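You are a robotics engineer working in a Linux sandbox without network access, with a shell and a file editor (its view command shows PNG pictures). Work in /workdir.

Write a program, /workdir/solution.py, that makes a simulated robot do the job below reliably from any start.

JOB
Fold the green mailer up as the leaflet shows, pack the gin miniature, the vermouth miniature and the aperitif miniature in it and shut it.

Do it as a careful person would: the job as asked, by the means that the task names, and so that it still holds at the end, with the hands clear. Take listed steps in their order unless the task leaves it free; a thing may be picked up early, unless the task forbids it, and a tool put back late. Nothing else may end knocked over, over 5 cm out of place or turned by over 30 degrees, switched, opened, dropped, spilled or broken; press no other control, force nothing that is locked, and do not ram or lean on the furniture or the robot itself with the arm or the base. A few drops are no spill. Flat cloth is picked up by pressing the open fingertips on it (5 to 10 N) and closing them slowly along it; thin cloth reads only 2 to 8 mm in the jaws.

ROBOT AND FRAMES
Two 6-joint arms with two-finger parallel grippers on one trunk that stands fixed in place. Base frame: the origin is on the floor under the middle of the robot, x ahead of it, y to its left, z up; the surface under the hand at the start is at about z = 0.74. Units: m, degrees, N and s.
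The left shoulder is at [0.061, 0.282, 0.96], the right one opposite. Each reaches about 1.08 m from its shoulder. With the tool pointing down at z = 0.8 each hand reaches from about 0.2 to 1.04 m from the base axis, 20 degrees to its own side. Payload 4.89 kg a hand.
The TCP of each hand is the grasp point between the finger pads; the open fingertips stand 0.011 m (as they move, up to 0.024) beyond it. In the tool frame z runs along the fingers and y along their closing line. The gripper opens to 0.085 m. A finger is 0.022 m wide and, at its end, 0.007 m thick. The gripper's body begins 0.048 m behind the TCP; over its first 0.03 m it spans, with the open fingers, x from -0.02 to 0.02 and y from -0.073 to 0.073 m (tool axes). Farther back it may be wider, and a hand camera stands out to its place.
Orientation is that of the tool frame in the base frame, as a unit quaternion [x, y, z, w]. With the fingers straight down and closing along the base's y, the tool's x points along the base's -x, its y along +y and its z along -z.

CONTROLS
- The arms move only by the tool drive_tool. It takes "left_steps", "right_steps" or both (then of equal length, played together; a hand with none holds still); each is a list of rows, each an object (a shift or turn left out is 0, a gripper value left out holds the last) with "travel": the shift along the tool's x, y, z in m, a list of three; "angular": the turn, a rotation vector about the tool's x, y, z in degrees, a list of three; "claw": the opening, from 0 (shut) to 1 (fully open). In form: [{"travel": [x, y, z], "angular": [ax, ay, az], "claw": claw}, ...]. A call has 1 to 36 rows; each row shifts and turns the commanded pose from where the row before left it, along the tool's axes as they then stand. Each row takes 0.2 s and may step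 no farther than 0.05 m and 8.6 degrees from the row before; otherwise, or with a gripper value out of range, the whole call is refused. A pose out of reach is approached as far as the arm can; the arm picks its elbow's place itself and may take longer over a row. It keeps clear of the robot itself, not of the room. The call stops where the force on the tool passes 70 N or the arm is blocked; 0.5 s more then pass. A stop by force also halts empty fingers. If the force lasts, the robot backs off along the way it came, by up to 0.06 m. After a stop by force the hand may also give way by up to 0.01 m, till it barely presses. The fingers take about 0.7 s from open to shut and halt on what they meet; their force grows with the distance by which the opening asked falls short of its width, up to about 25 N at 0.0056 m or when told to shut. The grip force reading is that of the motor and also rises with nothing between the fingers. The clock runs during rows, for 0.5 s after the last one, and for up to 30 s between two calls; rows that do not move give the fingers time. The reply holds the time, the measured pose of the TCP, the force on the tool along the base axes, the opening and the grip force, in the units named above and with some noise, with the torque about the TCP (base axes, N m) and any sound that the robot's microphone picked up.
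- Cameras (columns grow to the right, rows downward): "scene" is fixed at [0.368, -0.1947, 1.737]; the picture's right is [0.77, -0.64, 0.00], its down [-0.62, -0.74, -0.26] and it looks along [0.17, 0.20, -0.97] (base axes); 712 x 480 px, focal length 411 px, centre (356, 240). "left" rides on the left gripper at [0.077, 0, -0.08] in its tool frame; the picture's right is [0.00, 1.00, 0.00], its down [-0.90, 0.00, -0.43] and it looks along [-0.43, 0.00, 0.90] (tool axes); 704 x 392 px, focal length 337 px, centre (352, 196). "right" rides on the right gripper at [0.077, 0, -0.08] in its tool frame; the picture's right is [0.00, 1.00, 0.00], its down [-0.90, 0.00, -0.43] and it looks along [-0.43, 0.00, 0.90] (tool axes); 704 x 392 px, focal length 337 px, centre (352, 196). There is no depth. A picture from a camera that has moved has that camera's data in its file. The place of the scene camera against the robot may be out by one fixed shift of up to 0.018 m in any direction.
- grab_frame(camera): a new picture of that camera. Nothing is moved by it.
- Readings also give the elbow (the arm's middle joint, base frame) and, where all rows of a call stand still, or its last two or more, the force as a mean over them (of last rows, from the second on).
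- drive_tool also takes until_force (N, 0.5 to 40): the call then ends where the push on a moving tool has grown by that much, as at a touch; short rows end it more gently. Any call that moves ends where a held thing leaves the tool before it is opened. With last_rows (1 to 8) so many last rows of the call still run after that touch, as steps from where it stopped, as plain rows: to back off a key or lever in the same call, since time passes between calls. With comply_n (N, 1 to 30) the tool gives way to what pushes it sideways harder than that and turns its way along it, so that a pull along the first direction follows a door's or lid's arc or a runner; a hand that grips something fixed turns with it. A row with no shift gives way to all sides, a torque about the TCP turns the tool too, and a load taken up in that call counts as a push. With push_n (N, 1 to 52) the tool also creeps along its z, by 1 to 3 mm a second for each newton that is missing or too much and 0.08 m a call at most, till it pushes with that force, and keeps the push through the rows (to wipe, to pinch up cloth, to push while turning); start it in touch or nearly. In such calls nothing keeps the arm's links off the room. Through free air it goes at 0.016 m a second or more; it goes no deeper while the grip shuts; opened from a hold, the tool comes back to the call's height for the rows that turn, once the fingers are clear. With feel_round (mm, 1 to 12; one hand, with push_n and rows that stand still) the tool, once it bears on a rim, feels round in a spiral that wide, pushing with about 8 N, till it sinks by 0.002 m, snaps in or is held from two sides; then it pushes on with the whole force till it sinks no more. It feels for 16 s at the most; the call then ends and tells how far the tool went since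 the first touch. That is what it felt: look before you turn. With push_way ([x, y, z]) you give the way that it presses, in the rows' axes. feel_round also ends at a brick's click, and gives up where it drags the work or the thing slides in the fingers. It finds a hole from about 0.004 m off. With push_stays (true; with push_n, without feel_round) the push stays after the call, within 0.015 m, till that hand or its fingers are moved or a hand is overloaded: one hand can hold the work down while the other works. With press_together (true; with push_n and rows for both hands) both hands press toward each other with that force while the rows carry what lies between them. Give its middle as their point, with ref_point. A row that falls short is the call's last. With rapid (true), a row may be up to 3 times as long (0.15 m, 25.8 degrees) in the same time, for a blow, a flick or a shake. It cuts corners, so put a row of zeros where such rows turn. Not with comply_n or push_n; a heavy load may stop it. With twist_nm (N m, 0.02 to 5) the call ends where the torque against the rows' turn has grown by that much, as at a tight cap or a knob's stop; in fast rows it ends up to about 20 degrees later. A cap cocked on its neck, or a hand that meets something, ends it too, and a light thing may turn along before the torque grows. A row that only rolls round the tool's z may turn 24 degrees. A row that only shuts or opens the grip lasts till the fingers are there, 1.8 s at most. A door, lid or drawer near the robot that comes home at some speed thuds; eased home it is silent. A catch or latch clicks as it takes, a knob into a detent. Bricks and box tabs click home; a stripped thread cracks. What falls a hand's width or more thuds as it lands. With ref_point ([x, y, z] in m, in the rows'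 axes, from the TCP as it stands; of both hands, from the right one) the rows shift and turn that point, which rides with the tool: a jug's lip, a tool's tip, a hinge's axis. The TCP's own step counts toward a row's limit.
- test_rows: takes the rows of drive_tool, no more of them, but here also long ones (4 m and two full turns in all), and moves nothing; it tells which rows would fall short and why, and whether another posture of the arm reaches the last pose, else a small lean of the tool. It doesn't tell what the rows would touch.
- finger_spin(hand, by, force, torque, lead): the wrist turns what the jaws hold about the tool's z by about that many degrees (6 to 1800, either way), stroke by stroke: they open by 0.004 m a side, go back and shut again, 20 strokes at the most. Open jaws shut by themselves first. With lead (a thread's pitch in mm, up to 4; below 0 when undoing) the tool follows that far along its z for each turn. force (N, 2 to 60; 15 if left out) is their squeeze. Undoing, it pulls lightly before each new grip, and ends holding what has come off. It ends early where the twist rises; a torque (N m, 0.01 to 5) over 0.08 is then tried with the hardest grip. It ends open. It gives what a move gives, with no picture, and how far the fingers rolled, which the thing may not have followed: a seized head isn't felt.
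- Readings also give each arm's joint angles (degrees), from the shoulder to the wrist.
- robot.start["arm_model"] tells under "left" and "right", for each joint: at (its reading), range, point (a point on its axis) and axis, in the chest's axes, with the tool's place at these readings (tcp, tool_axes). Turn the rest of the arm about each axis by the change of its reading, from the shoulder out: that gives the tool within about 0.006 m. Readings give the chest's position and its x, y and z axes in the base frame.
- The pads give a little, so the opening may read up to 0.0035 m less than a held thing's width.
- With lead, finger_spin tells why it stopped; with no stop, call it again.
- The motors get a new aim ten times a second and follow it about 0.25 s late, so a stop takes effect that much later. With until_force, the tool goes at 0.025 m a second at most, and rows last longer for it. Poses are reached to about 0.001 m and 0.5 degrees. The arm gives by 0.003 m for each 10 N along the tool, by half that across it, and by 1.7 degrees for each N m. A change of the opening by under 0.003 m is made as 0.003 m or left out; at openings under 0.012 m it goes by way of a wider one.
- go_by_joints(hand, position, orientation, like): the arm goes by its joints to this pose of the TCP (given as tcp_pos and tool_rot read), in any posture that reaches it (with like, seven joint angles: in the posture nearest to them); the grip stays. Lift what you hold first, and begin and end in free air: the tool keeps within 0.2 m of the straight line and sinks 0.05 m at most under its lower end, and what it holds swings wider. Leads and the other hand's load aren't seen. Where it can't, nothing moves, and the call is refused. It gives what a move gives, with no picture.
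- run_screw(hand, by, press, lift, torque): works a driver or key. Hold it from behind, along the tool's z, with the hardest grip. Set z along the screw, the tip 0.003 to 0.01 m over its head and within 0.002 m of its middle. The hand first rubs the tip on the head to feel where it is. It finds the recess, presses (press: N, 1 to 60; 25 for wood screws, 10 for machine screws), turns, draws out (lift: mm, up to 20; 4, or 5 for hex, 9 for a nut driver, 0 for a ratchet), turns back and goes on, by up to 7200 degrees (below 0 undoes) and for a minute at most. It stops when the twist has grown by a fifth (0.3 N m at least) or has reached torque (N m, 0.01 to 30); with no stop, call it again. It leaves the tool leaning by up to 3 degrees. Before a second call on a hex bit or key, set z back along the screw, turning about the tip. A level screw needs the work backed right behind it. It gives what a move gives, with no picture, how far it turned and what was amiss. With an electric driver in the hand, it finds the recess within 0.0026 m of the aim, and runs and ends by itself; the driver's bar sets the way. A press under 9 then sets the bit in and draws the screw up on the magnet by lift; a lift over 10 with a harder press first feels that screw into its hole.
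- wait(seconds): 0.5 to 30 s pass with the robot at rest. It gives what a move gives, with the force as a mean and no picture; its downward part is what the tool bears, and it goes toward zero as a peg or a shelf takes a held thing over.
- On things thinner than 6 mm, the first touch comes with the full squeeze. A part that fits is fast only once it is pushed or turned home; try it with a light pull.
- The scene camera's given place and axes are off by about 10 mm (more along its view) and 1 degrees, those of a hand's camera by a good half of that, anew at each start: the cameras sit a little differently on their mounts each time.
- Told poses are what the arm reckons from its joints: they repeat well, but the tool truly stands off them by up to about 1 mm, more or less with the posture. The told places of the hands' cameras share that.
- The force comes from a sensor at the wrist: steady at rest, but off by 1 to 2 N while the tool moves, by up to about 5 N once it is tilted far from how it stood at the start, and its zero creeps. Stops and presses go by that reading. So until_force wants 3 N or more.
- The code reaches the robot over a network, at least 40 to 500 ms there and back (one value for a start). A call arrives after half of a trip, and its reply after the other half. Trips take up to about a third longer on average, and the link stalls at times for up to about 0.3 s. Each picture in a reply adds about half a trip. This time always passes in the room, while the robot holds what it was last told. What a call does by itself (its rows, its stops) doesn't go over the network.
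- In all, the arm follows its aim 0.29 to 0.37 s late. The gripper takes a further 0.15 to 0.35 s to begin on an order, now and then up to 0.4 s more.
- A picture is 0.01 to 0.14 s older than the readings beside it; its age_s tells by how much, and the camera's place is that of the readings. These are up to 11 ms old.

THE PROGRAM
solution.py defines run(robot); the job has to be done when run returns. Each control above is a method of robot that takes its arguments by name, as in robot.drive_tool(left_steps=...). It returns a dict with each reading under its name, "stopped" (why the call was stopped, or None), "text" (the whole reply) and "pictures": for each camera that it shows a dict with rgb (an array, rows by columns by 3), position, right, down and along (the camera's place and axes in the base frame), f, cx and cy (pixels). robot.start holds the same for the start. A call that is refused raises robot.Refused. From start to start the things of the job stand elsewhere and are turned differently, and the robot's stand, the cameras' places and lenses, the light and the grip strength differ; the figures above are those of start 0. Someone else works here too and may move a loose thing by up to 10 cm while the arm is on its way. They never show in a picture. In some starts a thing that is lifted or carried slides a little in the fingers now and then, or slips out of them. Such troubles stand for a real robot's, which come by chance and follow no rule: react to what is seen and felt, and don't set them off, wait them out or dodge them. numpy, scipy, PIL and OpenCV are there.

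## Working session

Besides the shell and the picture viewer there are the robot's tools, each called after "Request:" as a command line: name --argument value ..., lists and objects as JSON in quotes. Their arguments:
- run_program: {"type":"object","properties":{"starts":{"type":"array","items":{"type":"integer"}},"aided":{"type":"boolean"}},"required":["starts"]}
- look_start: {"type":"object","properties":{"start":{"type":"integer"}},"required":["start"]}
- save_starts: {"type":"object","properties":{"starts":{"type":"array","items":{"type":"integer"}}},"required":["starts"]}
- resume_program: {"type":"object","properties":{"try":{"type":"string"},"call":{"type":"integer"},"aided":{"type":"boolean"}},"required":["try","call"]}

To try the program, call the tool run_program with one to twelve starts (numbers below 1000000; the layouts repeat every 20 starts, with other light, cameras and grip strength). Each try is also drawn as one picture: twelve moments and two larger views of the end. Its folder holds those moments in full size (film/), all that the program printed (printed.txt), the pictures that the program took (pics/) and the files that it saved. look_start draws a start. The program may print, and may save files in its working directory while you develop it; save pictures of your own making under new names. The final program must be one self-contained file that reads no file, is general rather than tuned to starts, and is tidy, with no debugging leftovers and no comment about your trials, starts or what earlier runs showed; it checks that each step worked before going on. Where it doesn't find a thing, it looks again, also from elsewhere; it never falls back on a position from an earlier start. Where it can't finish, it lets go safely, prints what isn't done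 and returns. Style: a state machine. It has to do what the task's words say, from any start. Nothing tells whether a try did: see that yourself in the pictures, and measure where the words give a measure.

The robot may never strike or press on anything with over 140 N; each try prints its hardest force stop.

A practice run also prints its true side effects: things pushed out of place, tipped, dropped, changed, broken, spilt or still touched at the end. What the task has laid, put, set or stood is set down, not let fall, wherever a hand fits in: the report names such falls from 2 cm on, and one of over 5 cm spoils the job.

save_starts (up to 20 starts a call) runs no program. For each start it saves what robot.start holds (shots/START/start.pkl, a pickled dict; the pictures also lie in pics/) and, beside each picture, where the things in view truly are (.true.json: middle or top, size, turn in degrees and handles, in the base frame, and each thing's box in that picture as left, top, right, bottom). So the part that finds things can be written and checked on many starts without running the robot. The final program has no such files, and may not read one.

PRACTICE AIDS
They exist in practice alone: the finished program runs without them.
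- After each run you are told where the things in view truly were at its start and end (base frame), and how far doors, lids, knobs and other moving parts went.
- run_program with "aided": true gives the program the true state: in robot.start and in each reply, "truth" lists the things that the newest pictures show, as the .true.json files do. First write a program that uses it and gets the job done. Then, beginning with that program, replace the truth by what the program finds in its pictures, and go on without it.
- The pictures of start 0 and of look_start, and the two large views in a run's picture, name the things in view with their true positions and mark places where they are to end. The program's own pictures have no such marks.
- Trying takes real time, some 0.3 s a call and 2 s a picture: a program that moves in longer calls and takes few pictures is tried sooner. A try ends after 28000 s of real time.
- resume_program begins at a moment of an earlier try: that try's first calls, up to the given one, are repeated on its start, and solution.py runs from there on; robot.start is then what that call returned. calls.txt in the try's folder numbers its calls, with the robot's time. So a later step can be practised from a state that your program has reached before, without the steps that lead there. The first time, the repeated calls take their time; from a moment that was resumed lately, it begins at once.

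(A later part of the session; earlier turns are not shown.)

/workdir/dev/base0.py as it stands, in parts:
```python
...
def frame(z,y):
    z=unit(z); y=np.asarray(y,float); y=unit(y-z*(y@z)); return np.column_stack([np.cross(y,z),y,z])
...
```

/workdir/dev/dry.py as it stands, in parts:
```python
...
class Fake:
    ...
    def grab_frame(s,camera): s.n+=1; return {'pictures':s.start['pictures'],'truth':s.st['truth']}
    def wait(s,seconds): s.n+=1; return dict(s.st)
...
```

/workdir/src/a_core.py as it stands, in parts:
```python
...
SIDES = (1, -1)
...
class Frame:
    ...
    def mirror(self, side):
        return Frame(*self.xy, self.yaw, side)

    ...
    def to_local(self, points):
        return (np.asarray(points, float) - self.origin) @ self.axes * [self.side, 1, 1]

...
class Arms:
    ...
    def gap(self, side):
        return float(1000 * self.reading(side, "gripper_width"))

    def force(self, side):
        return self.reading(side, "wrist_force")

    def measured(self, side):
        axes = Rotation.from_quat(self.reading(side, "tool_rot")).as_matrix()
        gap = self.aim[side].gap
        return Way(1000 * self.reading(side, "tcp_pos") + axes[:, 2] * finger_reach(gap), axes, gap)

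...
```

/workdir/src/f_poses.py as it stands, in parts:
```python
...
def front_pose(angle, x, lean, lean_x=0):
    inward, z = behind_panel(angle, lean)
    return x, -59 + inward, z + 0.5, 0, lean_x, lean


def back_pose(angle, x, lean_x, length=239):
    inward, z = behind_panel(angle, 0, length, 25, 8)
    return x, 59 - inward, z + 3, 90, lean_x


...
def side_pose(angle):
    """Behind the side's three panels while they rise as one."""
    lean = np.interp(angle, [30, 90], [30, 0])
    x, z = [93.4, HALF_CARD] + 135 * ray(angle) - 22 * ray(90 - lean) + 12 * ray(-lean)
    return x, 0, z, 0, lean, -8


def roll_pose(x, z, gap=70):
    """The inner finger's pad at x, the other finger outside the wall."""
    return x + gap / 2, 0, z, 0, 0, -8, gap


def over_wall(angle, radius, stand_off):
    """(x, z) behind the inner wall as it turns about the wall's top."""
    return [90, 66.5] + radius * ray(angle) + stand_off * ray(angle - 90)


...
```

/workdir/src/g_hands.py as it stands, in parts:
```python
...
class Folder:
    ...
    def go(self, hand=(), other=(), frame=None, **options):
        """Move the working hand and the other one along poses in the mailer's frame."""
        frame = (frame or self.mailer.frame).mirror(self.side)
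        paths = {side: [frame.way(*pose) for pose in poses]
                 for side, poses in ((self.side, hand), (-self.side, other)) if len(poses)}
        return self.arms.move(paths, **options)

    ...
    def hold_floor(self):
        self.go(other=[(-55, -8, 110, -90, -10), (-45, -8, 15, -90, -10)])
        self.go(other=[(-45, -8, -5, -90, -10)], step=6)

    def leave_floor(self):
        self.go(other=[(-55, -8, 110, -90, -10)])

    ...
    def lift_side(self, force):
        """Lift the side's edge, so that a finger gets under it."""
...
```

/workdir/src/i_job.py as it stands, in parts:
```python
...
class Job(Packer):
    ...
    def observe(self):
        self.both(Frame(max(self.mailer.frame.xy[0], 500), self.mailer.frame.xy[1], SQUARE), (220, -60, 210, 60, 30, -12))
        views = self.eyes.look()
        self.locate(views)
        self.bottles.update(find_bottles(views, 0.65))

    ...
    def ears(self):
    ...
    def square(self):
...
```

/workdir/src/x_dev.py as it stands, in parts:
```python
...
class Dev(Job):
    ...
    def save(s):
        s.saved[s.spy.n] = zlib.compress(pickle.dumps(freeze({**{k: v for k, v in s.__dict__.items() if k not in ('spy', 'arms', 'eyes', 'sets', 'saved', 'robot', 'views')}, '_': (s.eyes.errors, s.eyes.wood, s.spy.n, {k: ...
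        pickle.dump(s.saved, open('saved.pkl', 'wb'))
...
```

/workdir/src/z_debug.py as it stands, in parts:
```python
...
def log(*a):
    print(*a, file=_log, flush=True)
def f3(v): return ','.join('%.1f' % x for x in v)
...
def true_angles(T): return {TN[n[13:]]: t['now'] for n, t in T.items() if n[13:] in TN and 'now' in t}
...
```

```bash
cd /workdir; sed -n 85,130p dev/st1_ok.py; cat dev/model.py | head -80; ls runs
```

```text
    G.go(**{w:[P(70),mir(sg,[200,120,260],90,25,0)]},step=30); G.truth()
    def P(th):
        u,z=push2d(th,-20,d=15); return mir(sg,[60,-59+u,z],0,10,-20)
    G.go(**{w:[mir(sg,[200,-100,150],0,10,-20),mir(sg,[60,-110,80],0,10,-20),P(60)]})
    G.go(**{w:[P(a) for a in (75,85,90)]},step=6,settle=2); G.show('sq front',w); G.truth()
    G.go(**{w:[P(60),mir(sg,[100,-110,100],0,10,-20),mir(sg,[220,-50,120],45,10,-10)]},step=30); G.truth()
def side_lift(G,sg):
    w,h=SIDE[sg]
    G.go(**{w:[mir(sg,[250,0,110],90,0,0,0),mir(sg,[250,0,12],90,0,0)]})
    G.go(**{w:[mir(sg,[250,0,-0.3],90,0,0)]},step=5,settle=2); G.show()
    def arc(a): 
        r=np.interp(a,[0,8,15,25,45],[130.5,130.5,129,125.5,119]); return mir(sg,[93.4+11+r*cosd(a),0,-0.3+r*sind(a)],90,0,0)
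    G.go(**{w:[arc(0)]},step=3,settle=2); G.show('pre',w)
    G.go(**{w:[arc(a) for a in (2,5,10)]},step=3,settle=2); G.show('',w); G.truth()
    G.go(**{w:[arc(a) for a in (15,20,25)]},step=8,settle=2); G.show('',w); G.truth()
    G.go(**{w:[arc(a) for a in (35,45)]},step=8,settle=2); G.show('',w); G.truth()
    G.go(**{w:[mir(sg,[225,0,55],90,0,0),mir(sg,[255,0,40],90,0,0)]},step=15,settle=2); G.shot(w)
def side_roll(G,sg):
    w,h=SIDE[sg]; LY=-8; T=np.array([90,66.5])
    def P(a):
        lean=np.interp(a,[30,90],[30,0]); E=np.array([93.4,1.5])+135*np.array([cosd(a),sind(a)])
        c=E-22*np.array([sind(lean),cosd(lean)])+12*np.array([cosd(lean),-sind(lean)])
        return mir(sg,[c[0],0,c[1]],0,lean,LY,0)
    G.go(**{w:[mir(sg,[260,0,30],0,35,0),mir(sg,[250,0,8],0,35,0)]})
    G.go(**{w:[mir(sg,[225,0,8],0,35,0)]+[P(a) for a in range(15,96,10)]},step=12,settle=2); G.show('up',w); G.truth()
    def S(x,z,op=70): return mir(sg,[x+op/2,0,z],0,0,LY,op/85.2)
    def Q(al,op=70,r=50):
        c=T+r*np.array([cosd(al),sind(al)])+3*np.array([sind(al),-cosd(al)])
        return S(c[0]+7,c[1],op)
    G.go(**{w:[Q(105,0),Q(120,20),Q(135,50),Q(150,70),Q(165),Q(180)]},step=8,settle=2); G.show('',w); G.truth()
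    def A(al,r):
        c=T+r*np.array([cosd(al),sind(al)])+4.8*np.array([sind(al),-cosd(al)]); return S(*c)
    G.go(**{w:[A(195,48),A(210,50),A(225,52),A(240,55),S(66,13),S(70,10)]},step=6,settle=2); G.show('',w); G.truth()
    G.go(**{w:[S(75,10.5),S(80,11.5),S(85,12.5)]},step=3,settle=2); G.show(''); G.truth()
    G.go(**{w:[S(78,11,24)]},step=8,settle=2); G.show('',w); G.truth()
    G.go(**{w:[S(90,11,0)]},step=5,settle=5); G.show('pinch',w); G.truth()
    G.go(**{w:[S(70,12,40)]},step=5,settle=2); G.show('open',w); G.truth()
    G.go(**{w:[S(70,85,40),S(90,85,0),S(90,85,0),S(90,85,0),S(90,74,0)]},step=20); G.truth()
    G.go(**{w:[S(90,58,0)]},step=3,settle=2); G.show('press',w); G.truth()
    G.go(**{w:[S(90,110,0)],h:[mir(sg,[-55,-8,110],-90,-10,0,0)]})
    park(G,'side')
def wrap(a): return (a+180)%360-180
def psi(R): return np.degrees(np.arctan2(-R[1,0],-R[0,0]))
def swing(G,h,p,yaw,ly,claw):
    a=psi(G.R[h]); fy=np.degrees(np.arctan2(G.B[1,0],G.B[0,0]))+90; b=wrap(fy+yaw); p0=G.tip(h)
    G.go(**{h:[(p0+(np.array(p)-p0)*t,rot('z',a+(b-a)*t-fy)@ori(0,0,ly),claw) for t in (1/3,2/3,1)]})
"""offline models: card, gripper, arm.  mm."""
import numpy as np, cv2
from scipy.spatial.transform import Rotation as Rot
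def rect(x0,x1,y0,y1): return [(x0,y0),(x1,y0),(x1,y1),(x0,y1)]
PAN={'B':(None,None,None,rect(-93.4,93.4,-59,59)),
 'FW':('B',(0,-59),(0,-1),rect(-90,90,-124,-59)),
 'BW':('B',(0,59),(0,1),rect(-90,90,59,124)),
 'L':('BW',(0,124),(0,1),rect(-82,82,124,238.7)),
 'TF':('L',(0,238.7),(0,1),[(-76.5,238.7),(76.5,238.7),(76.5,278),(70.6,292),(56.5,298),(-56.5,298),(-70.6,292),(-76.5,278)])}
for n,s in (('R',1),('L',-1)):
    m=lambda P:[(s*x,y) for x,y in P]
    ear=[(90,62),(141,62.5),(144.5,66.5),(144.5,107),(120,120),(90,122)]
    PAN[n+'FE']=('FW',(s*90,0),(s,0),m([(x,-y) for x,y in ear]))
    PAN[n+'BE']=('BW',(s*90,0),(s,0),m(ear))
    PAN[n+'OW']=('B',(s*93.4,0),(s,0),m(rect(93.4,158.4,-60.5,60.5)))
    PAN[n+'WT']=(n+'OW',(s*158.4,0),(s,0),m(rect(158.4,165,-57,57)))
    PAN[n+'IW']=(n+'WT',(s*165,0),(s,0),m([(165,-56.5),(228.5,-54),(228.5,54),(165,56.5)]))
    PAN[n+'LW']=('L',(s*82,0),(s,0),m([(82,127),(102,132),(117,144),(130,160),(137,175),(137,214),(125,230),(82,233)]))
def frames(A):
    F={}
    for n,(par,p,d,_) in PAN.items():
        if par is None: F[n]=(np.eye(3),np.array([0,0,1.5])); continue
        R0,t0=F[par]; p=np.array([*p,0.]); R=Rot.from_rotvec(np.cross([*d,0.],[0,0,1.])*np.radians(A.get(n,0))).as_matrix()
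        F[n]=(R0@R,t0+R0@(p-R@p))
    return F
def polydist(P,q):
    P=np.array(P,float); a=P; b=np.roll(P,-1,0); e=b-a
    w=q[:,None]-a; t=np.clip((w*e).sum(2)/(e*e).sum(1),0,1)
    d=np.linalg.norm(w-t[...,None]*e,axis=2).min(1)
    c=e[:,0]*w[...,1]-e[:,1]*w[...,0]
    return np.where((c>=0).all(1)|(c<=0).all(1),0,d)
def prism(P,x0,x1,h):
    P=np.array(P,float); out=[]
    xs=np.linspace(x0,x1,int((x1-x0)/h)+2)
    for a,b in zip(P,np.roll(P,-1,0)):
        for t in np.linspace(0,1,int(np.linalg.norm(b-a)/h)+2): out+=[(x,*(a+t*(b-a))) for x in xs]
    g=np.array([(y,z) for y in np.arange(P[:,0].min(),P[:,0].max(),h) for z in np.arange(P[:,1].min(),P[:,1].max(),h)])
    if len(g):
        g=g[polydist(P,g)==0]; out+=[(x,*v) for v in g for x in (x0,x1)]
    return np.array(out)
def bar(a,b,r):
    a=np.array(a,float); b=np.array(b,float); e=(b-a)/np.linalg.norm(b-a)*r; n=np.array([-e[1],e[0]])
    return [a-e,a-.7*e+.7*n,a+n,b+n,b+.7*e+.7*n,b+e,b+.7*e-.7*n,b-n,a-n,a-.7*e-.7*n]
_g={}
def grip(claw):
    """points in the tool frame with origin at the fingertip middle -> dict part: points"""
    k=round(claw,2)
    if k in _g: return _g[k]
    w=claw*42.7; J=np.array([w+7.5,-44.5]); S=np.array([13.2,J[1]-np.sqrt(57.5**2-(J[0]-13.2)**2)])
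    a=np.arctan2(37,44)-np.arctan2(J[0]-S[0],J[1]-S[1]); D=S+[17.4,-6]; K=D+[31.5*np.cos(a)+3.7*np.sin(a),31.5*np.sin(a)-3.7*np.cos(a)]
    C=J+[18,-6.5]
    one={'pad':prism(rect(w,w+7.3,-37.5,0),-11,11,2),'fol':prism([(w+6,-7),(w+13.5,-8),(w+30.5,-48),(w+28,-56),(w+2,-48)],-12.5,12.5,2.5),
         'link':np.vstack([prism(bar(S,J,6),-19.5,19.5,3),prism(bar(C,K,6),-7,7,3),prism(bar(K,D,7),-11,11,4)])}
    out={n:np.vstack([p,p*[1,-1,1]]) for n,p in one.items()}
    z0=S[1]+8; th=np.linspace(0,2*np.pi,60)
    out['body']=np.vstack([prism(rect(-38,38,z0-20,z0),-22,22,4)]+[np.c_[r*np.cos(th),r*1.05*np.sin(th),np.full(60,z)] for z,r in [(z0-5,30)]+[(z,38) for z in np.arange(z0-15,-230,-4)]])
    from_tcp=np.sqrt(57.5**2-(claw*42.6-5.7)**2)-33
    c=prism(rect(-21,21,-28,2),-16,16,4)@Rot.from_euler('y',-25.5,degrees=True).as_matrix().T+[77,0,-80-from_tcp]
    out['cam']=np.vstack([c,prism(rect(-12,12,-125-from_tcp,-110-from_tcp),35,80,4)])
    out['knob']=prism(rect(-25,25,-111-from_tcp,-69-from_tcp),-66,-30,4)
    _g[k]=out; return out
def clear(A,p,R,claw=0,lim=8):
    F=frames(A); res={}
    for part,P in grip(claw).items():
        W=P@R.T+p
        if W[:,2].min()<lim: res['table']=min(res.get('table',(99,'')),(round(W[:,2].min(),1),part))
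        for n,(Rn,t) in F.items():
            q=(W-t)@Rn; q=q[abs(q[:,2])<lim+1.5]
            if not len(q): continue
            d=polydist(PAN[n][3],q[:,:2]); z=abs(q[:,2])-1.5
            d=np.where(d>0,np.hypot(d,np.maximum(z,0)),z).min()
            if d<lim: res[n]=min(res.get(n,(99,'')),(round(d,1),part))
    return ' '.join(f'{n}:{v[0]}{v[1][0]}' for n,v in res.items())
def ik(hand,tcp,R):
    """base frame mm -> joints, capsules; None if out of reach"""
    M=np.diag([1,1 if hand=='right' else -1,1.]); p=M@tcp; zt=M@R[:,2]; xt=M@R[:,0]
    B=np.array([60,-420,960.]); W=p-242*zt-B
    q1=np.arctan2(W[1],W[0])-np.arcsin(134/np.hypot(*W[:2])); u=np.array([np.cos(q1),np.sin(q1),0]); v=np.array([-u[1],u[0],0]); z=np.array([0,0,1.])
    n=np.cross(v,zt); n/=np.linalg.norm(n); W2=W+100*n; a,h=W2@u,W2[2]; r=np.hypot(a,h)
    if r>816: return None
002_start0
003_start9
004_start9
005_start9
006_start9
007_start9
008_start9
009_start9
010_start9
011_start9
012_start9
013_start9
014_start9
015_start9
016_start9
017_start9
018_start9
019_start9
020_start9
021_start9
022_start9
023_start9
024_start9
025_start9
026_start9
027_start9
028_start9
029_start9
030_start9
031_start9
032_start9
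033_start9
034_start9
035_start9
036_start9
037_start9
038_start9
039_start0
039_start1
039_start13
039_start14
039_start15
039_start19
039_start5
039_start6
040_start19
041_start1
041_start10
041_start11
041_start12
041_start13
041_start15
041_start16
041_start19
041_start2
041_start3
041_start4
041_start6
042_start0
043_start0
044_start0
045_start0
046_start0
047_start13
048_start0
049_start0
050_start0
051_start0
052_start0
053_start0
054_start0
055_start0
056_start0
```

```bash
cd /workdir; ls runs/026_start9; (cat runs/026_start9/log.txt 2>/dev/null || cat runs/026_start9/printed.txt) | cut -c1-170 | head -60; tail -40 runs/026_start9/solution.py | cut -c1-200; tail -12 runs/054_start0/log.txt | cut -c1-200
```

```text
calls.txt
film
film.png
log.txt
pics
printed.txt
s01.png
s02.png
s03.png
s04.png
solution.py
up t=244.4 r 137.4,-0.2,109.4 e 0.0,-0.2,0.9 F 1.4,-0.0,0.7 w0
 T: [0.2 0.8 1. ] -77 0 BW=84 FW=84 LBE=85 LFE=84 LWT=1 RFE=85 RIW=7 ROW=63 RWT=18
up t=246.3 r 93.3,-0.2,114.6 e -0.3,-0.2,0.6 F 1.4,-0.2,0.7 w0
[1 ] T: [0.2 0.8 1. ] -77 0 BW=83 RBE=89 RFE=89 RIW=6 ROW=86 RWT=16
 t=248.5 r 79.8,0.1,112.3 e 0.2,0.1,1.0 F 1.7,-0.1,0.5 w10
 T: [0.2 0.8 1. ] -77 0 RBE=90 RFE=90 RIW=10 ROW=90 RWT=22
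 t=250.6 r 79.8,-0.4,95.8 e -0.4,-0.4,1.7 F 0.4,0.4,2.5 w50
 T: [0.2 0.8 1. ] -77 0 FW=84 RIW=12 RWT=47
 t=252.9 r 74.8,-0.4,71.0 e -0.2,-0.4,1.5 F 1.4,0.1,2.5 w56
 T: [0.2 0.8 1. ] -77 0 RIW=14 RWT=76
[2 ] T: [0.2 0.8 1. ] -77 0 
200 t=255.6 r 69.2,-0.3,55.4 e -0.4,-0.3,0.8 F 0.3,0.4,2.3 w53
 T: [0.2 0.8 1. ] -77 0 BW=84 RIW=20 RWT=87
220 t=257.7 r 72.6,-0.4,40.2 e -0.5,-0.4,0.8 F -0.5,0.4,2.5 w46
 T: [0.2 0.8 1. ] -77 0 FW=84 RIW=37 RWT=91
240 t=259.8 r 78.4,-0.9,28.1 e -0.5,-0.9,0.7 F -0.8,0.5,2.1 w35
 T: [0.2 0.8 1. ] -77 0 BW=85 RIW=55 RWT=92
260 t=261.9 r 84.6,-0.2,24.6 e -1.9,-0.2,4.5 F -4.0,-1.1,9.2 w22
 T: [0.2 0.8 1. ] -77 0 RIW=71 ROW=89
[3 ] T: [0.2 0.8 1. ] -77 0 
pinch t=264.2 r 86.4,-0.0,25.2 e -3.6,-0.0,5.2 F -7.6,-0.7,10.7 w19
 T: [0.2 0.8 1. ] -77 0 RIW=86 RWT=82
open t=267.4 r 89.0,-0.3,20.9 e -1.0,-0.3,0.9 F -1.3,0.3,0.4 w35
 T: [0.4 1.8 1. ] -77 0 RBE=89 RFE=89 RIW=89 RWT=74
[4 side] T: [109.3 -77.8 222. ] -73 63 BW=83 FW=83 LIW=1 L=-1 RIW=96
== end of side t=271.8
    G.go(**{w:[arc(0,r0)]},step=3,settle=2); G.show('pre',w)
    G.go(**{w:[arc(a,r0) for a in (2,5,10)]},step=3,settle=2); G.show('',w); G.truth()
    G.go(**{w:[arc(a,r0) for a in (14,20,27,35)]},step=8,settle=2); G.show('',w); G.truth()
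    G.go(**{w:[arc(a,r0-3) for a in (45,55,62)]},step=8,settle=2); G.show('',w); G.truth()
    G.go(**{w:[arc(50,r0),arc(40,r0+5),arc(30,r0+25)]},step=15,settle=2); G.shot(w)
def side_roll(G,sg):
    w,h=SIDE[sg]; LY=-8
    def P(a):
        lean=np.interp(a,[30,90],[30,0]); E=np.array([93.4,1.5])+135*np.array([cosd(a),sind(a)])
        c=E-22*np.array([sind(lean),cosd(lean)])+12*np.array([cosd(lean),-sind(lean)])
        return mir(sg,[c[0],0,c[1]],0,lean,LY,0)
    G.go(**{w:[mir(sg,[270,-15,70],0,30,0),mir(sg,[255,-15,8],0,35,0),mir(sg,[225,-15,8],0,35,0)]+[P(a) for a in range(15,76,10)]},step=12,settle=2); G.show('up',w); G.truth()
    G.go(**{w:[P(a) for a in (85,95)]},step=12,settle=2); G.show('up',w); G.shot(h)
    T=np.array([90,66.5])
    def Q(al,op,r=50):
        c=T+r*np.array([cosd(al),sind(al)])+3*np.array([sind(al),-cosd(al)])
        return mir(sg,[c[0]+7+op/2,0,c[1]],0,0,LY,op/85.2)
    for ws in ([Q(105,0),Q(120,10)],[Q(135,30),Q(150,50)],[Q(165,56),Q(180,56)]):
        G.go(**{w:ws},step=6,settle=2); G.show('',w); G.truth()
    G.shot(h)
    def S(al,r=48):
        c=T+r*np.array([cosd(al),sind(al)])+4.8*np.array([sind(al),-cosd(al)]); op=96-c[0]
        return mir(sg,[96-op/2,0,c[1]],0,0,LY,op/85.2)
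    for als in ((190,200),(210,220),(230,240),(250,260)):
        G.go(**{w:[S(a) for a in als]},step=4,settle=3); G.show(str(als[-1]),w); G.truth()
    G.shot(h)
    G.go(**{w:[mir(sg,[90,0,20],0,0,LY,0)]},step=2,settle=5); G.show('pinch',w); G.truth()
    G.go(**{w:[mir(sg,[90,0,20],0,0,LY,0.4)]},step=2,settle=5); G.show('open',w); G.truth()
    G.go(**{w:[mir(sg,[90,-10,110],0,0,LY,0.4)],h:[mir(sg,[-55,-8,110],-90,-10,0,0)]})
    park(G,'side')
def selfie(G):
    G.setbox(550,0,-90); out=[]
    G.go(right=[([100,-60,360],ori(90,58,-30),0)])
    for yaw in (0,-90,90):
        G.go(left=[([-110,20,150],ori(yaw,0,0),0)],settle=2); G.shot('right')
        out.append((G.last['pictures']['right'],G.last['left_tcp_pos'],G.last['left_tool_rot']))
    pickle.dump(out,open('selfie.pkl','wb'))
def run(robot):
    G=Rig(robot)
    G.setbox(559.2,18,-77); G.p["left"]=G.p["left"]+[0,0,-8.5]; side_roll(G,1)
#222 sides 375,-508,-26 lBE=-7 lI=-2 lO=-3 lT=-76 rI=113 rT=67 
== #222 sides t=502
SETBACK in sides left hand out of reach, approached as far as the arm can: row 6 (row 6: the arm would meet the other arm; short by 0.033 m and 4.0 degrees)
  #226 at l 180.9,177.2,157.1 F 0.2,-0.1,-0.4 | r -47.5,-10.5,3.9 F 6.6,-3.4,62.7 w9 lBE=-9 lI=1 lO=3 rI=107 rT=74 
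#232 sides 369,-672,-26 rI=110 rT=70 
== #232 sides t=530
SETBACK in sides stopped in row 4 (right hand): the force on the tool passed its limit at 86 N (the readings are from after the stop); the commanded pose is now the measured one
  #234 at l 101.9,376.5,208.1 F -2.0,-0.5,-1.2 | r -65.8,27.1,110.7 F -4.1,4.9,0.8 w39 lO=-2 rI=122 
#240 sides 344,-847,-30 rI=118 rT=62 
== #240 sides t=551
SETBACK in sides stopped in row 36 (right hand): the held thing left the tool; the commanded pose is now the measured one
  #241 at l 116.6,390.2,212.0 F 0.3,-0.4,0.8 | r -38.9,-12.2,117.5 F 0.9,-1.4,0.8 lBE=3 lO=0 rFE=85 rI=72 rO=52 rT=40 
```

```bash
cd /workdir; cat > /tmp/e1.py <<'E'
def experiment(J):
    A=J.arms
    def N(t):
        J.spy.grab_frame(camera='scene'); T=true_angles(J.spy.T); s=J.side; F=J.mailer.frame.mirror(s)
        log('%-7s'%t, f3(F.to_local(A.measured(s).tip)), 'F',f3(A.force(s) @ F.axes * [s, 1, 1]), 'w%.0f'%A.gap(s), 'F%.1f B%.1f FE%.0f BE%.0f O%.0f T%.0f I%.0f'%(T['front'],T['back'],*[T[n,s] for n in ('front ear','back ear','outer','top','inner')]), A.heard); A.heard=''
    for J.side in SIDES:
        global QUIET
        QUIET=True; J.hold_floor(); J.lift_side(5.5); N('lifted')
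        J.go([(260, 0, 30, 0, 35), (250, 0, 8, 0, 35)])
        J.go([(225, 0, 8, 0, 35)] + [side_pose(angle) for angle in range(15, 86, 10)], step=12, settle=2); N('up')
        # slide down the outside to near the top crease, then roll over it
        for p in ((100,90),(92,86),(82,82),(76,76),(72,70),(70,65),(68,60)):
            J.go([(p[0],0,p[1],0,0,-8,0)], step=4, settle=2); N('root')
        J.go([roll_pose(*over_wall(195,28,4.8),20),roll_pose(*over_wall(200,38,4.8),45)], step=4, settle=2); N('200')
        for a,r,g in ((215,46,60),(230,50,55),(245,52,45),(255,52,35),(262,52,24)):
            x,z=over_wall(a,r,4.8); J.go([roll_pose(x,z,g)], step=4, settle=2); N(str(a))
        J.go([roll_pose(89, 14, 0)], step=5, settle=5); N('pinch')
        J.go([roll_pose(70, 14, 40)], step=5, settle=2); N('open')
        J.go([roll_pose(70, 85, 40)], step=10); N('out')
        J.go([roll_pose(90, 85, 0)] * 3 + [roll_pose(90, 74, 0)], step=20)
        for z in (66,62): J.go([roll_pose(90, z, 0)], step=3, settle=2); N('press')
        J.go([roll_pose(90, 110, 0)]); N('off'); J.leave_floor(); J.observe()
E
dev/mk -q -e /tmp/e1.py 054_start0 178
```

```text
(no output)
```

Request:
resume_program --try "054_start0" --call 178 --aided true

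```text
start 0: the program crashed; ended at 478 s after 54 calls; force stops 0; side effects: kit box is still touched; picture: runs/057_start0/film.png
truly, at the start (base frame, m): green mailer middle [0.614, -0.12, 0.742], turned -14.0 degrees; gin miniature middle [0.52, 0.189, 0.75], turned -7.0 degrees; green mailer inside top [0.615, -0.116, 0.743], turned -14.0 degrees; vermouth miniature middle [0.805, 0.244, 0.75], turned -55.0 degrees; aperitif miniature middle [0.56, -0.345, 0.75], turned 149.0 degrees; green mailer tuck flap middle [0.679, 0.14, 0.742], turned to 0.0 degrees (shut 90.0, open 0.0); green mailer front wall middle [0.592, -0.208, 0.742], turned to -0.0 degrees (shut 90.0, open 0.0); green mailer right front ear middle [0.705, -0.235, 0.742], turned to -0.0 degrees (shut 90.0, open 0.0); copper tray middle [0.645, 0.495, 0.751], turned -90.0 degrees; green mailer left front ear middle [0.48, -0.179, 0.742], turned to -0.0 degrees (shut 90.0, open 0.0); green mailer lid middle [0.658, 0.056, 0.742], turned to 0.0 degrees (shut 90.0, open 0.0); green mailer left lid wing middle [0.555, 0.082, 0.742], turned to 0.0 degrees (shut 90.0, open 0.0); green mailer right outer wall middle [0.737, -0.15, 0.742], turned to -0.0 degrees (shut 90.0, open 0.0); green mailer right lid wing middle [0.761, 0.031, 0.742], turned to -0.0 degrees (shut 90.0, open 0.0); green mailer right wall top middle [0.771, -0.159, 0.742], turned to -0.0 degrees (shut 90.0, open 0.0); green mailer left outer wall middle [0.492, -0.089, 0.742], turned to -0.1 degrees (shut 90.0, open 0.0)
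truly, at the end (base frame, m): green mailer middle [0.594, 0.003, 0.741], turned -90.0 degrees; gin miniature middle [0.692, 0.308, 0.75], turned 90.0 degrees; green mailer inside top [0.598, 0.003, 0.743], turned -90.0 degrees; vermouth miniature middle [0.836, 0.299, 0.75], turned 90.0 degrees; aperitif miniature middle [0.557, -0.356, 0.75], turned -91.0 degrees; green mailer left front ear middle [0.557, 0.096, 0.776], turned to 84.4 degrees (shut 90.0, open 0.0); green mailer left back ear middle [0.632, 0.096, 0.777], turned to 83.2 degrees (shut 90.0, open 0.0); green mailer right inner wall middle [0.593, -0.113, 0.809], turned to 65.4 degrees (shut 90.0, open 0.0); green mailer front wall middle [0.53, 0.003, 0.773], turned to 81.7 degrees (shut 90.0, open 0.0); green mailer left outer wall middle [0.594, 0.129, 0.742], turned to 0.0 degrees (shut 90.0, open 0.0); green mailer right lid wing middle [0.671, -0.104, 0.863], turned to 0.1 degrees (shut 90.0, open 0.0); green mailer back wall middle [0.658, 0.002, 0.774], turned to 80.7 degrees (shut 90.0, open 0.0); green mailer right wall top middle [0.593, -0.139, 0.789], turned to 39.5 degrees (shut 90.0, open 0.0); green mailer right front ear middle [0.555, -0.09, 0.776], turned to 83.9 degrees (shut 90.0, open 0.0); green mailer right back ear middle [0.631, -0.091, 0.776], turned to 82.8 degrees (shut 90.0, open 0.0); green mailer right outer wall middle [0.593, -0.115, 0.763], turned to 42.1 degrees (shut 90.0, open 0.0)
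truly, parts that move: green mailer tuck flap turns from 90 (shut) to 0 (open) degrees: 0 at the start, 0 to 0 on the way, 0 at the end; green mailer front wall turns from 90 (shut) to 0 (open) degrees: -0 at the start, -0 to 81.7 on the way, 81.7 at the end; green mailer right front ear turns from 90 (shut) to 0 (open) degrees: -0 at the start, -0 to 125.3 on the way, 83.9 at the end; green mailer left front ear turns from 90 (shut) to 0 (open) degrees: -0 at the start, -0 to 84.5 on the way, 84.4 at the end; green mailer lid turns from 90 (shut) to 0 (open) degrees: 0 at the start, 0 to 1.3 on the way, 1.3 at the end; green mailer left lid wing turns from 90 (shut) to 0 (open) degrees: 0 at the start, 0 to 0.1 on the way, 0.1 at the end; green mailer right outer wall turns from 90 (shut) to 0 (open) degrees: -0 at the start, -0 to 94.4 on the way, 42.1 at the end; green mailer right lid wing turns from 90 (shut) to 0 (open) degrees: -0 at the start, -0 to 0.1 on the way, 0.1 at the end
Traceback (most recent call last):
  File "solution.py", line 1306, in run
    if 'experiment' in globals(): return experiment(J)
                                         ~~~~~~~~~~^^^
  File "solution.py", line 1337, in experiment
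    J.go([roll_pose(90, 110, 0)]); N('off'); J.leave_floor(); J.observe()
    ~~~~^^^^^^^^^^^^^^^^^^^^^^^^^
  File "solution.py", line 751, in go
    return self.arms.move(paths, **options)
           ~~~~~~~~~~~~~~^^^^^^^^^^^^^^^^^^
  File "solution.py", line 191, in move
    raise Setback(stopped or next(line for line in self.reply["text"].splitlines() if "out of reach" in line))
<run_path>.Setback: stopped in row 2 (right hand): the held thing left the tool; the commanded pose is now the measured one
```

```bash
cd /workdir; dev/L
```

```text
lifted  254.2,-1.2,38.9 F -0.7,-1.1,-0.3 w0 F81.6 B80.6 FE85 BE83 O0 T17 I3 
up      115.7,-1.3,111.9 F 1.3,-1.0,-0.1 w0 F81.6 B80.5 FE85 BE83 O62 T36 I12 
root    99.5,-1.0,87.9 F 1.5,-1.0,0.9 w0 F81.0 B78.9 FE88 BE88 O84 T28 I7 
root    92.0,-1.4,83.7 F 1.5,0.1,1.1 w0 F80.9 B78.9 FE90 BE90 O90 T26 I6 
root    82.1,-0.8,80.7 F 4.6,1.1,1.3 w0 F80.7 B78.8 FE111 BE106 O93 T36 I8 
root    76.1,-0.5,74.8 F 4.7,-1.0,3.0 w0 F80.5 B78.6 FE121 BE112 O94 T58 I11 
root    72.1,-0.4,70.9 F 4.6,-0.9,6.6 w0 F80.5 B78.7 FE122 BE113 O94 T71 I12 
root    71.5,-0.4,69.8 F 7.8,-2.8,15.4 w0 F80.5 B79.2 FE125 BE114 O94 T71 I16 
root    69.8,0.2,69.1 F 11.1,-3.8,24.1 w0 F80.5 B79.6 FE125 BE114 O94 T71 I20 
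200     74.2,0.4,63.3 F 1.8,-2.1,15.5 w48 F80.5 B79.7 FE113 BE110 O94 T64 I36 
215     79.1,-0.9,42.4 F 0.2,-1.1,1.1 w60 F79.5 B79.5 FE89 BE89 O87 T63 I65 
230     81.5,-0.7,29.7 F -0.4,-0.2,1.4 w55 F79.6 B79.6 FE89 BE89 O88 T63 I78 
245     85.7,-1.1,19.6 F -1.6,-0.6,2.4 w46 F79.8 B79.8 FE89 BE89 O89 T60 I95 
255     87.9,-1.3,16.4 F -3.0,-0.9,2.7 w36 F80.2 B80.2 FE89 BE89 O89 T59 I104 
262     88.3,-1.4,13.8 F -5.9,-0.8,1.4 w26 F80.6 B80.6 FE89 BE89 O90 T59 I110 
pinch   90.6,-1.6,12.7 F 5.5,-1.8,2.6 w9 F81.4 B81.5 FE90 BE90 O90 T60 I120 
open    89.6,-1.7,11.4 F -0.5,-0.7,-0.8 w40 F81.6 B81.6 FE89 BE89 O89 T55 I109 
out     89.5,-1.6,82.8 F -0.1,-0.4,-0.7 w40 F81.6 B80.7 FE85 BE83 O54 T40 I66 
press   89.4,-1.7,71.8 F 0.3,-5.0,16.1 w0 F81.6 B80.9 FE85 BE83 O36 T43 I79 
press   88.9,-1.7,71.3 F 0.2,-6.9,25.8 w0 F81.6 B81.2 FE85 BE85 O36 T43 I79 
```

```bash
cd /workdir; for r in 051 052 053 054; do echo == $r; grep -n "back \|front \|ears\|square" runs/${r}_start0/log.txt | cut -c1-190 | head -24; done; sed -n 30,84p dev/st1_ok.py
```

```text
== 051
26:  #83 front r 32.5,-136.7,80.0 F 0.6,-0.3,-2.3 | l 1.6,0.6,7.8 F 0.8,-2.6,19.7  
28:== #92 back t=183
29:  #98 back r -20.5,12.6,18.6 F 1.4,-0.8,-0.5 | l -146.8,0.5,7.5 F 0.4,-5.4,26.6  
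30:  #102 front r -24.7,-22.4,14.9 F 1.4,-1.1,-0.5 | l -146.8,0.9,7.5 F -0.9,-4.2,26.6  
32:== #108 ears t=229
== 052
== 053
1:front 1 7 8 0  [d4.1 z-0.0 6] [d3.5 z0.1 6] [d4.3 z0.1 6]
2:front 1 7 3 0  [d3.5 z-0.0 6] [d4.1 z0.3 6] [d4.2 z0.1 6]
3:front 1 7 1.5 0  [d4.2 z0.6 6] [d4.3 z0.1 6] nobear
4:front 1 7 8 -1  nobear nobear nobear
5:front 1 7 3 -1  [d2.9 z-0.1 6] nobear nobear
6:front 1 10 3 -1  [d3.9 z-0.0 6] [d4.5 z0.2 6] nobear
7:front 1 5 3 -1  [d2.0 z0.1 7] [d2.0 z0.2 6] [d2.0 z0.6 6]
8:front -1 7 8 0  [d3.8 z0.1 6] nobear [d3.4 z0.1 6]
9:front -1 7 3 0  [d3.0 z0.1 6] [d4.0 z-0.0 6] [d2.9 z-0.0 6]
10:front -1 7 1.5 0  [d2.9 z0.1 6] [d3.0 z-0.0 6] [d2.5 z-0.0 6]
11:front -1 7 8 -1  [d2.9 z-0.0 6] [d3.0 z0.2 6] [d3.0 z0.1 6]
12:front -1 7 3 -1  [d2.9 z0.1 6] [d2.8 z0.1 6] [d3.1 z-0.1 6]
13:front -1 10 3 -1  [d3.9 z-0.0 6] [d3.2 z-0.0 6] [d4.4 z-0.0 6]
14:front -1 5 3 -1  [d1.3 z0.1 6] [d2.0 z0.1 6] [d2.0 z-0.0 6]
== 054
23:  #114 front l 29.9,-135.0,79.4 F 1.3,0.7,-0.5 | r 0.7,1.2,7.8 F -1.6,-1.1,17.7 F=45 
26:== #123 back t=246
27:  #129 back r -20.6,17.7,32.3 F 3.7,4.1,30.4 | l -146.0,1.1,7.6 F 0.5,-4.4,22.4 B=148 L=2 T=2 lBE=-25 rBE=-25 
28:  #133 front r -26.3,-23.4,26.8 F 5.5,-16.2,31.3 | l -146.4,2.6,7.5 F -0.4,0.5,20.7 B=79 F=149 lBE=-10 lFE=-26 rFE=-26 
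29:#139 back 591,3,-90 F=81 lFE=-10 rFE=-10 
30:== #139 back t=292
31:== #139 ears t=292
34:#152 ears 592,3,-90 rFE=85 
35:== #152 ears t=332
38:#165 ears 592,3,-90 lFE=84 
39:== #165 ears t=373
40:== #165 square t=373
41:#178 square 593,3,-90 B=81 F=82 
    G.go(right=[([110,259,14],OR),P(10)],step=10,settle=2); G.show(); G.truth()
    G.go(right=[P(a) for a in (15,20,30,40,50,60,70,80,92)],step=20,settle=2); G.show(); G.truth()
    G.go(right=[P(a) for a in (70,50,35)]+[([150,240,130],None)],step=25); G.truth()
    G.go(left=[([-20,-15,100],OL)])
    park(G,'front')
def back2(G):
    OL=ori(-90,-30,0); X=-20
    def P(th,L=239,d=25):
        u,z=push2d(th,0,L=L,d=d,half=8); return ([X,59-u,z+3],ori(90,20,0))
    G.go(left=[([-148,0,100],OL,0),([-148,0,20],OL)],right=[([200,200,260],ori(90,20,0)),([X,275,220],ori(90,20,0))])
    G.go(left=[([-148,0,-1],OL)],right=[([X,275,130],None)],step=12,settle=2); G.show(); G.truth()
    G.go(right=[P(a) for a in range(45,126,10)],step=25,settle=2); G.show(); G.truth()
    G.go(right=[P(130,160),P(135,100),P(140,80)],step=15,settle=2); G.show(); G.truth()
    for a in (150,160,168): G.go(right=[P(a,80)],step=3,settle=2); G.show('back'); G.truth()
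    G.go(right=[P(150,80),P(140,80),P(130,160),P(120),P(100),P(80),P(70),([150,160,280],ori(90,20,0))],step=25); G.shot('left'); G.from_truth()
    X=-25
    def P(th):
        lean=float(np.clip(th-95,-35,0)); u,z=push2d(th,lean,d=15); return ([X,-59+u,z+1],ori(0,8,lean))
    G.go(right=[([220,30,230],ori(45,20,0)),([100,-130,150],ori(0,8,-20)),([X,-140,70],ori(0,8,-35)),P(35)])
    G.go(right=[P(a) for a in range(50,141,10)],settle=2,step=10); G.show('front'); G.truth()
    for a in (155,168): G.go(right=[P(a)],settle=2,step=3); G.show('front'); G.truth()
    G.go(right=[P(a) for a in range(160,60,-20)]+[([X,-110,100],None)],step=15); G.truth('   back')
    G.go(left=[([-170,0,100],OL)])
    park(G,'back2')
def earpose(sg,fb,e,z=13,rho=44):
    E=[-55,0,45,90,135,170]
    if fb<0: yaw=0; lx=np.interp(e,E,[0,0,22,30,20,8]); ly=np.interp(e,E,[-15,-15,-15,-5,5,8])
    else: yaw=np.interp(e,E,[90,90,90,60,60,60]); lx=np.interp(e,E,[45,45,45,32,32,10]); ly=np.interp(e,E,[15,15,0,-18,-22,-30]); z+=2
    R=ori(yaw,lx,ly); n=np.array([sind(e),fb*cosd(e),0])
    sup=11*abs(n@R[:,0])+7.3*abs(n@R[:,1])+1.5
    c=np.array([90,fb*59.,0])+rho*np.array([cosd(e),-fb*sind(e),0])+sup*n
    return mir(sg,[c[0],c[1],z],yaw,lx,ly)
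def ears(G,sg):
    w,h=SIDE[sg]
    G.go(**{h:[mir(sg,[-50,-12,110],-90,-15,0,0),mir(sg,[-45,-8,15],-90,-15,0)]})
    G.go(**{h:[mir(sg,[-45,-8,-5],-90,-15,0)]},step=6)
    for fb in (1,-1):
        P=lambda e,z=13:earpose(sg,fb,e,z)
        s=P(-50)
        G.go(**{w:[mir(sg,[200,fb*60,130],0 if fb<0 else 90,25,0),([sg*190,fb*140,110],s[1]),([sg*125,fb*140,30],s[1]),([sg*112,fb*125,15],s[1])]})
        for es in (range(-45,91,15),(105,120,135,150),(160,166)):
            G.go(**{w:[P(e) for e in es]},step=10,settle=2); G.show('ear',w); G.truth()
        G.go(**{w:[P(150),P(130,40),P(120,80),mir(sg,[150,-20,110],0 if fb<0 else 90,25,-10)]},step=15); G.truth()
    G.go(**{h:[mir(sg,[-60,-12,110],-90,-12,0,0)]})
    park(G,'ears%d'%sg)
def hold(G,sg,X=-45):
    w,h=SIDE[sg]
    G.go(**{h:[mir(sg,[X-10,-8,110],-90,-10,0,0),mir(sg,[X,-8,15],-90,-10,0)]})
    G.go(**{h:[mir(sg,[X,-8,-5],-90,-10,0)]},step=6)
def square(G,sg):
    w,h=SIDE[sg]
    def P(th,L=239,d=25):
        u,z=push2d(th,0,L=L,d=d,half=8); return mir(sg,[50,59-u,z+3],90,25,0)
    G.go(**{w:[mir(sg,[200,120,280],90,25,0),mir(sg,[50,170,260],90,25,0),P(68)]})
    G.go(**{w:[P(a) for a in (80,88,93)]},step=15,settle=2); G.show('sq back',w); G.truth()
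```

```bash
cd /workdir; cat > /tmp/e2.py <<'E'
def experiment(J):
    A=J.arms
    def N(t):
        J.spy.grab_frame(camera='scene'); T=true_angles(J.spy.T); s=J.side; F=J.mailer.frame.mirror(s)
        log('%-7s'%t, f3(F.to_local(A.measured(s).tip)), 'F',f3(A.force(s) @ F.axes * [s, 1, 1]), 'F%.1f B%.1f L%.0f FE%.0f,%.0f BE%.0f,%.0f'%(T['front'],T['back'],T['lid'],*[T[n,k] for n in ('front ear','back ear') for k in SIDES]), f3(F.to_local(1000*np.array(J.spy.T['green mailer']['centre']))[:2]))
    self=J; self.side=1
    self.go([(200, 200, 260, 90, 20), (-20, 275, 220, 90, 20)], [(-148, 0, 100, -90, -30)], settle=1)
    self.go(other=[(-148, 0, 20, -90, -30)])
    self.go([(-20, 275, 130, 90, 20)], [(-148, 0, -1, -90, -30)], step=12)
    self.go([back_pose(angle, -20, 20) for angle in range(45, 126, 10)], step=25)
    inward = [back_pose(angle, -20, 20, length) for angle, length in ((130, 160), (135, 100), (140, 80))]
    self.go(inward, step=15); N('140')
    for a in (150,160,168,172,176,180):
        self.go([back_pose(a, -20, 20, 80)], step=3, settle=2); N(str(a))
    self.go([back_pose(150, -20, 20, 80), inward[2], inward[0]] + [back_pose(angle, -20, 20) for angle in (120, 100, 80, 70)] + [(150, 160, 280, 90, 20)], step=25); N('rest')
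    def pose(angle):
        return front_pose(angle, -25, np.clip(angle - 95, -35, 0), 8)
    self.go([(220, 30, 230, 45, 20), (100, -130, 150, 0, 8, -20), (-25, -140, 70, 0, 8, -35), pose(35)])
    self.go([pose(angle) for angle in range(50, 141, 10)], step=10); N('140')
    for a in (150,160,168,172,176,180):
        self.go([pose(a)], step=3, settle=2); N(str(a))
    self.go([pose(angle) for angle in range(160, 60, -20)] + [(-25, -110, 100, 0, 8, -15)], step=15)
    self.go([(120, -110, 160, 30, 20, -15)], [(-170, 0, 100, -90, -30)]); N('rest')
    J.observe(); J.ears(); J.ears(); N('ears'); J.square(); N('square'); J.state='sides'; J.save(); log(J.spy.n)
E
dev/mk -q -e /tmp/e2.py 054_start0 123
```

```text
(no output)
```

Request:
resume_program --try "054_start0" --call 123 --aided true

```text
start 0: the program ran to its end; ended at 423 s after 84 calls; force stops 0; side effects: none; picture: runs/058_start0/film.png
truly, at the start (base frame, m): green mailer middle [0.614, -0.12, 0.742], turned -14.0 degrees; gin miniature middle [0.52, 0.189, 0.75], turned -7.0 degrees; green mailer inside top [0.615, -0.116, 0.743], turned -14.0 degrees; vermouth miniature middle [0.805, 0.244, 0.75], turned -55.0 degrees; aperitif miniature middle [0.56, -0.345, 0.75], turned 149.0 degrees; green mailer tuck flap middle [0.679, 0.14, 0.742], turned to 0.0 degrees (shut 90.0, open 0.0); green mailer front wall middle [0.592, -0.208, 0.742], turned to -0.0 degrees (shut 90.0, open 0.0); green mailer right front ear middle [0.705, -0.235, 0.742], turned to -0.0 degrees (shut 90.0, open 0.0); copper tray middle [0.645, 0.495, 0.751], turned -90.0 degrees; green mailer left front ear middle [0.48, -0.179, 0.742], turned to -0.0 degrees (shut 90.0, open 0.0); green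 mailer lid middle [0.658, 0.056, 0.742], turned to 0.0 degrees (shut 90.0, open 0.0); green mailer left lid wing middle [0.555, 0.082, 0.742], turned to 0.0 degrees (shut 90.0, open 0.0); green mailer right outer wall middle [0.737, -0.15, 0.742], turned to -0.0 degrees (shut 90.0, open 0.0); green mailer right lid wing middle [0.761, 0.031, 0.742], turned to -0.0 degrees (shut 90.0, open 0.0); green mailer right wall top middle [0.771, -0.159, 0.742], turned to -0.0 degrees (shut 90.0, open 0.0); green mailer left outer wall middle [0.492, -0.089, 0.742], turned to -0.1 degrees (shut 90.0, open 0.0)
truly, at the end (base frame, m): green mailer middle [0.605, 0.074, 0.741], turned -137.0 degrees; gin miniature middle [0.692, 0.308, 0.75], turned 90.0 degrees; green mailer inside top [0.608, 0.071, 0.743], turned -137.0 degrees; vermouth miniature middle [0.836, 0.299, 0.75], turned 90.0 degrees; aperitif miniature middle [0.557, -0.356, 0.75], turned -91.0 degrees; green mailer right lid wing middle [0.56, -0.026, 0.864], turned to 38.5 degrees (shut 90.0, open 0.0); green mailer tuck flap middle [0.643, 0.033, 0.95], turned to 1.4 degrees (shut 90.0, open 0.0); green mailer left front ear middle [0.634, 0.205, 0.772], turned to -39.1 degrees (shut 90.0, open 0.0); green mailer lid middle [0.645, 0.032, 0.864], turned to 1.0 degrees (shut 90.0, open 0.0); green mailer right back ear middle [0.558, -0.015, 0.773], turned to 79.0 degrees (shut 90.0, open 0.0); green mailer right inner wall middle [0.461, -0.06, 0.742], turned to 0.2 degrees (shut 90.0, open 0.0); green mailer right wall top middle [0.487, -0.036, 0.742], turned to 0.8 degrees (shut 90.0, open 0.0); green mailer right outer wall middle [0.513, -0.012, 0.742], turned to 0.0 degrees (shut 90.0, open 0.0);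 green mailer front wall middle [0.565, 0.118, 0.774], turned to 88.1 degrees (shut 90.0, open 0.0); green mailer right front ear middle [0.517, 0.038, 0.774], turned to 90.3 degrees (shut 90.0, open 0.0); green mailer left lid wing middle [0.722, 0.104, 0.865], turned to 0.1 degrees (shut 90.0, open 0.0)
truly, parts that move: green mailer tuck flap turns from 90 (shut) to 0 (open) degrees: 0 at the start, 0 to 2 on the way, 1.4 at the end; green mailer front wall turns from 90 (shut) to 0 (open) degrees: -0 at the start, -0 to 163.3 on the way, 88.1 at the end; green mailer right front ear turns from 90 (shut) to 0 (open) degrees: -0 at the start, -78.8 to 172 on the way, 90.3 at the end; green mailer left front ear turns from 90 (shut) to 0 (open) degrees: -0 at the start, -78.8 to -0 on the way, -39.1 at the end; green mailer lid turns from 90 (shut) to 0 (open) degrees: 0 at the start, -1.8 to 12.1 on the way, 1 at the end; green mailer left lid wing turns from 90 (shut) to 0 (open) degrees: 0 at the start, 0 to 0.1 on the way, 0.1 at the end; green mailer right outer wall turns from 90 (shut) to 0 (open) degrees: -0 at the start, -0.1 to 1.8 on the way, 0 at the end; green mailer right lid wing turns from 90 (shut) to 0 (open) degrees: -0 at the start, -0 to 79.2 on the way, 38.5 at the end
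```

```bash
cd /workdir; dev/L
```

```text
140     -20.8,26.0,42.0 F 1.1,0.8,4.6 F44.7 B136.1 L2 FE0,0 BE-2,-2 0.0,0.0
150     -20.8,22.6,37.1 F 1.5,2.9,10.3 F44.7 B141.5 L2 FE0,0 BE-10,-10 0.0,0.0
160     -20.7,19.7,33.1 F 0.8,5.9,17.5 F44.7 B146.8 L2 FE0,0 BE-22,-22 0.0,0.0
168     -20.9,17.7,29.9 F 1.8,3.9,26.5 F44.7 B150.6 L2 FE0,0 BE-33,-33 0.0,0.0
172     -20.8,16.0,26.4 F 2.9,0.5,27.9 F44.7 B155.4 L2 FE0,0 BE-50,-50 0.0,0.0
176     -20.9,13.7,20.6 F 3.5,-3.7,26.6 F44.7 B162.3 L2 FE0,0 BE-76,-76 0.0,0.0
180     -20.9,13.2,20.0 F 4.0,-2.8,35.1 F43.2 B163.1 L1 FE0,0 BE-79,-79 0.0,0.0
rest    149.4,159.2,279.1 F 0.6,-0.8,-0.5 F43.2 B97.4 L2 FE0,0 BE-79,-40 0.0,0.0
140     -25.7,-33.9,35.8 F 1.3,-4.4,3.9 F136.0 B96.7 L2 FE-1,-2 BE-79,-40 -0.1,2.0
150     -26.1,-29.6,31.5 F 3.1,-9.0,11.0 F142.6 B96.5 L2 FE-11,-11 BE-79,-40 -0.1,3.0
160     -25.9,-25.3,27.7 F 5.4,-11.0,19.4 F147.8 B96.2 L2 FE-24,-24 BE-79,-40 -0.2,5.0
168     -26.2,-23.3,24.3 F 6.3,-12.6,26.3 F152.3 B96.2 L2 FE-38,-38 BE-79,-40 -0.2,5.0
172     -26.3,-20.9,19.3 F 4.6,-6.0,21.6 F159.3 B96.2 L2 FE-63,-63 BE-79,-40 -0.2,5.0
176     -26.1,-19.6,16.3 F 5.2,-7.5,22.2 F162.7 B96.2 L2 FE-77,-77 BE-79,-40 -0.2,5.0
180     -26.1,-19.4,15.7 F 8.0,-8.4,29.4 F163.3 B96.2 L2 FE-79,-79 BE-79,-40 -0.2,5.0
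rest    119.0,-110.7,158.4 F 0.0,-0.3,-1.3 F95.2 B96.2 L2 FE-41,-41 BE-79,-40 -1.2,5.0
#166 back 591,3,-91 B=96 F=95 lBE=-40 lFE=-41 rBE=-79 rFE=-41 
#179 back 601,75,-139 B=94 F=83 rBE=5 rW=21 
#192 back 605,74,-137 B=82 lFE=-39 rBE=79 rFE=90 rW=38 
ears    196.7,115.8,207.8 F 1.1,-0.5,-0.8 F83.6 B81.9 L-1 FE90,-39 BE79,-40 0.0,0.0
#206 back 605,74,-137 B=90 F=88 
square  194.3,119.1,208.6 F 0.5,-0.5,-1.3 F88.1 B90.2 L1 FE90,-39 BE79,-40 0.0,0.0
207
```

```bash
cd /workdir; cat > /tmp/e2.py <<'E'
def experiment(J):
    A=J.arms
    def N(t):
        J.spy.grab_frame(camera='scene'); T=true_angles(J.spy.T); s=J.side; F=J.mailer.frame.mirror(s)
        log('%-7s'%t, f3(F.to_local(A.measured(s).tip)), 'F',f3(A.force(s) @ F.axes * [s, 1, 1]), 'F%.1f B%.1f L%.0f FE%.0f,%.0f BE%.0f,%.0f'%(T['front'],T['back'],T['lid'],*[T[n,k] for n in ('front ear','back ear') for k in SIDES]))
    self=J; self.side=1
    self.go([(200, 200, 260, 90, 20), (-20, 275, 220, 90, 20)], [(-148, 0, 100, -90, -30)], settle=1)
    self.go(other=[(-148, 0, 20, -90, -30)])
    self.go([(-20, 275, 130, 90, 20)], [(-148, 0, -1, -90, -30)], step=12)
    for a,w in ((165,0),(165,10),(169,0),(171,0),(173,0)):
        self.go([back_pose(angle, -20, 20) for angle in range(75, 126, 10)], step=25)
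        inward = [back_pose(angle, -20, 20, length) for angle, length in ((130, 160), (135, 100), (140, 80))]
        self.go(inward, step=15)
        self.go([back_pose(k, -20, 20, 80) for k in (150,160,a)], step=3, settle=2)
        if w: A.reply=J.spy.wait(seconds=w)
        N('%d %d'%(a,w))
        self.go([back_pose(150, -20, 20, 80), inward[2], inward[0]] + [back_pose(angle, -20, 20) for angle in (120, 100, 80, 70)], step=25,settle=3); N('  rest')
    self.go([(150, 160, 280, 90, 20)], step=25)
    def pose(angle):
        return front_pose(angle, -25, np.clip(angle - 95, -35, 0), 8)
    self.go([(220, 30, 230, 45, 20), (100, -130, 150, 0, 8, -20), (-25, -140, 70, 0, 8, -35), pose(35)])
    for a,w in ((162,0),(162,10),(166,0),(168,0),(170,0)):
        self.go([pose(angle) for angle in range(60, 141, 10)], step=10)
        self.go([pose(150),pose(a)], step=3, settle=2)
        if w: A.reply=J.spy.wait(seconds=w)
        N('%d %d'%(a,w))
        self.go([pose(angle) for angle in range(160, 59, -20)], step=15,settle=3); N('  rest')
    A.reply=J.spy.wait(seconds=30); N('later')
E
dev/mk -q -e /tmp/e2.py 054_start0 123
```

```text
(no output)
```

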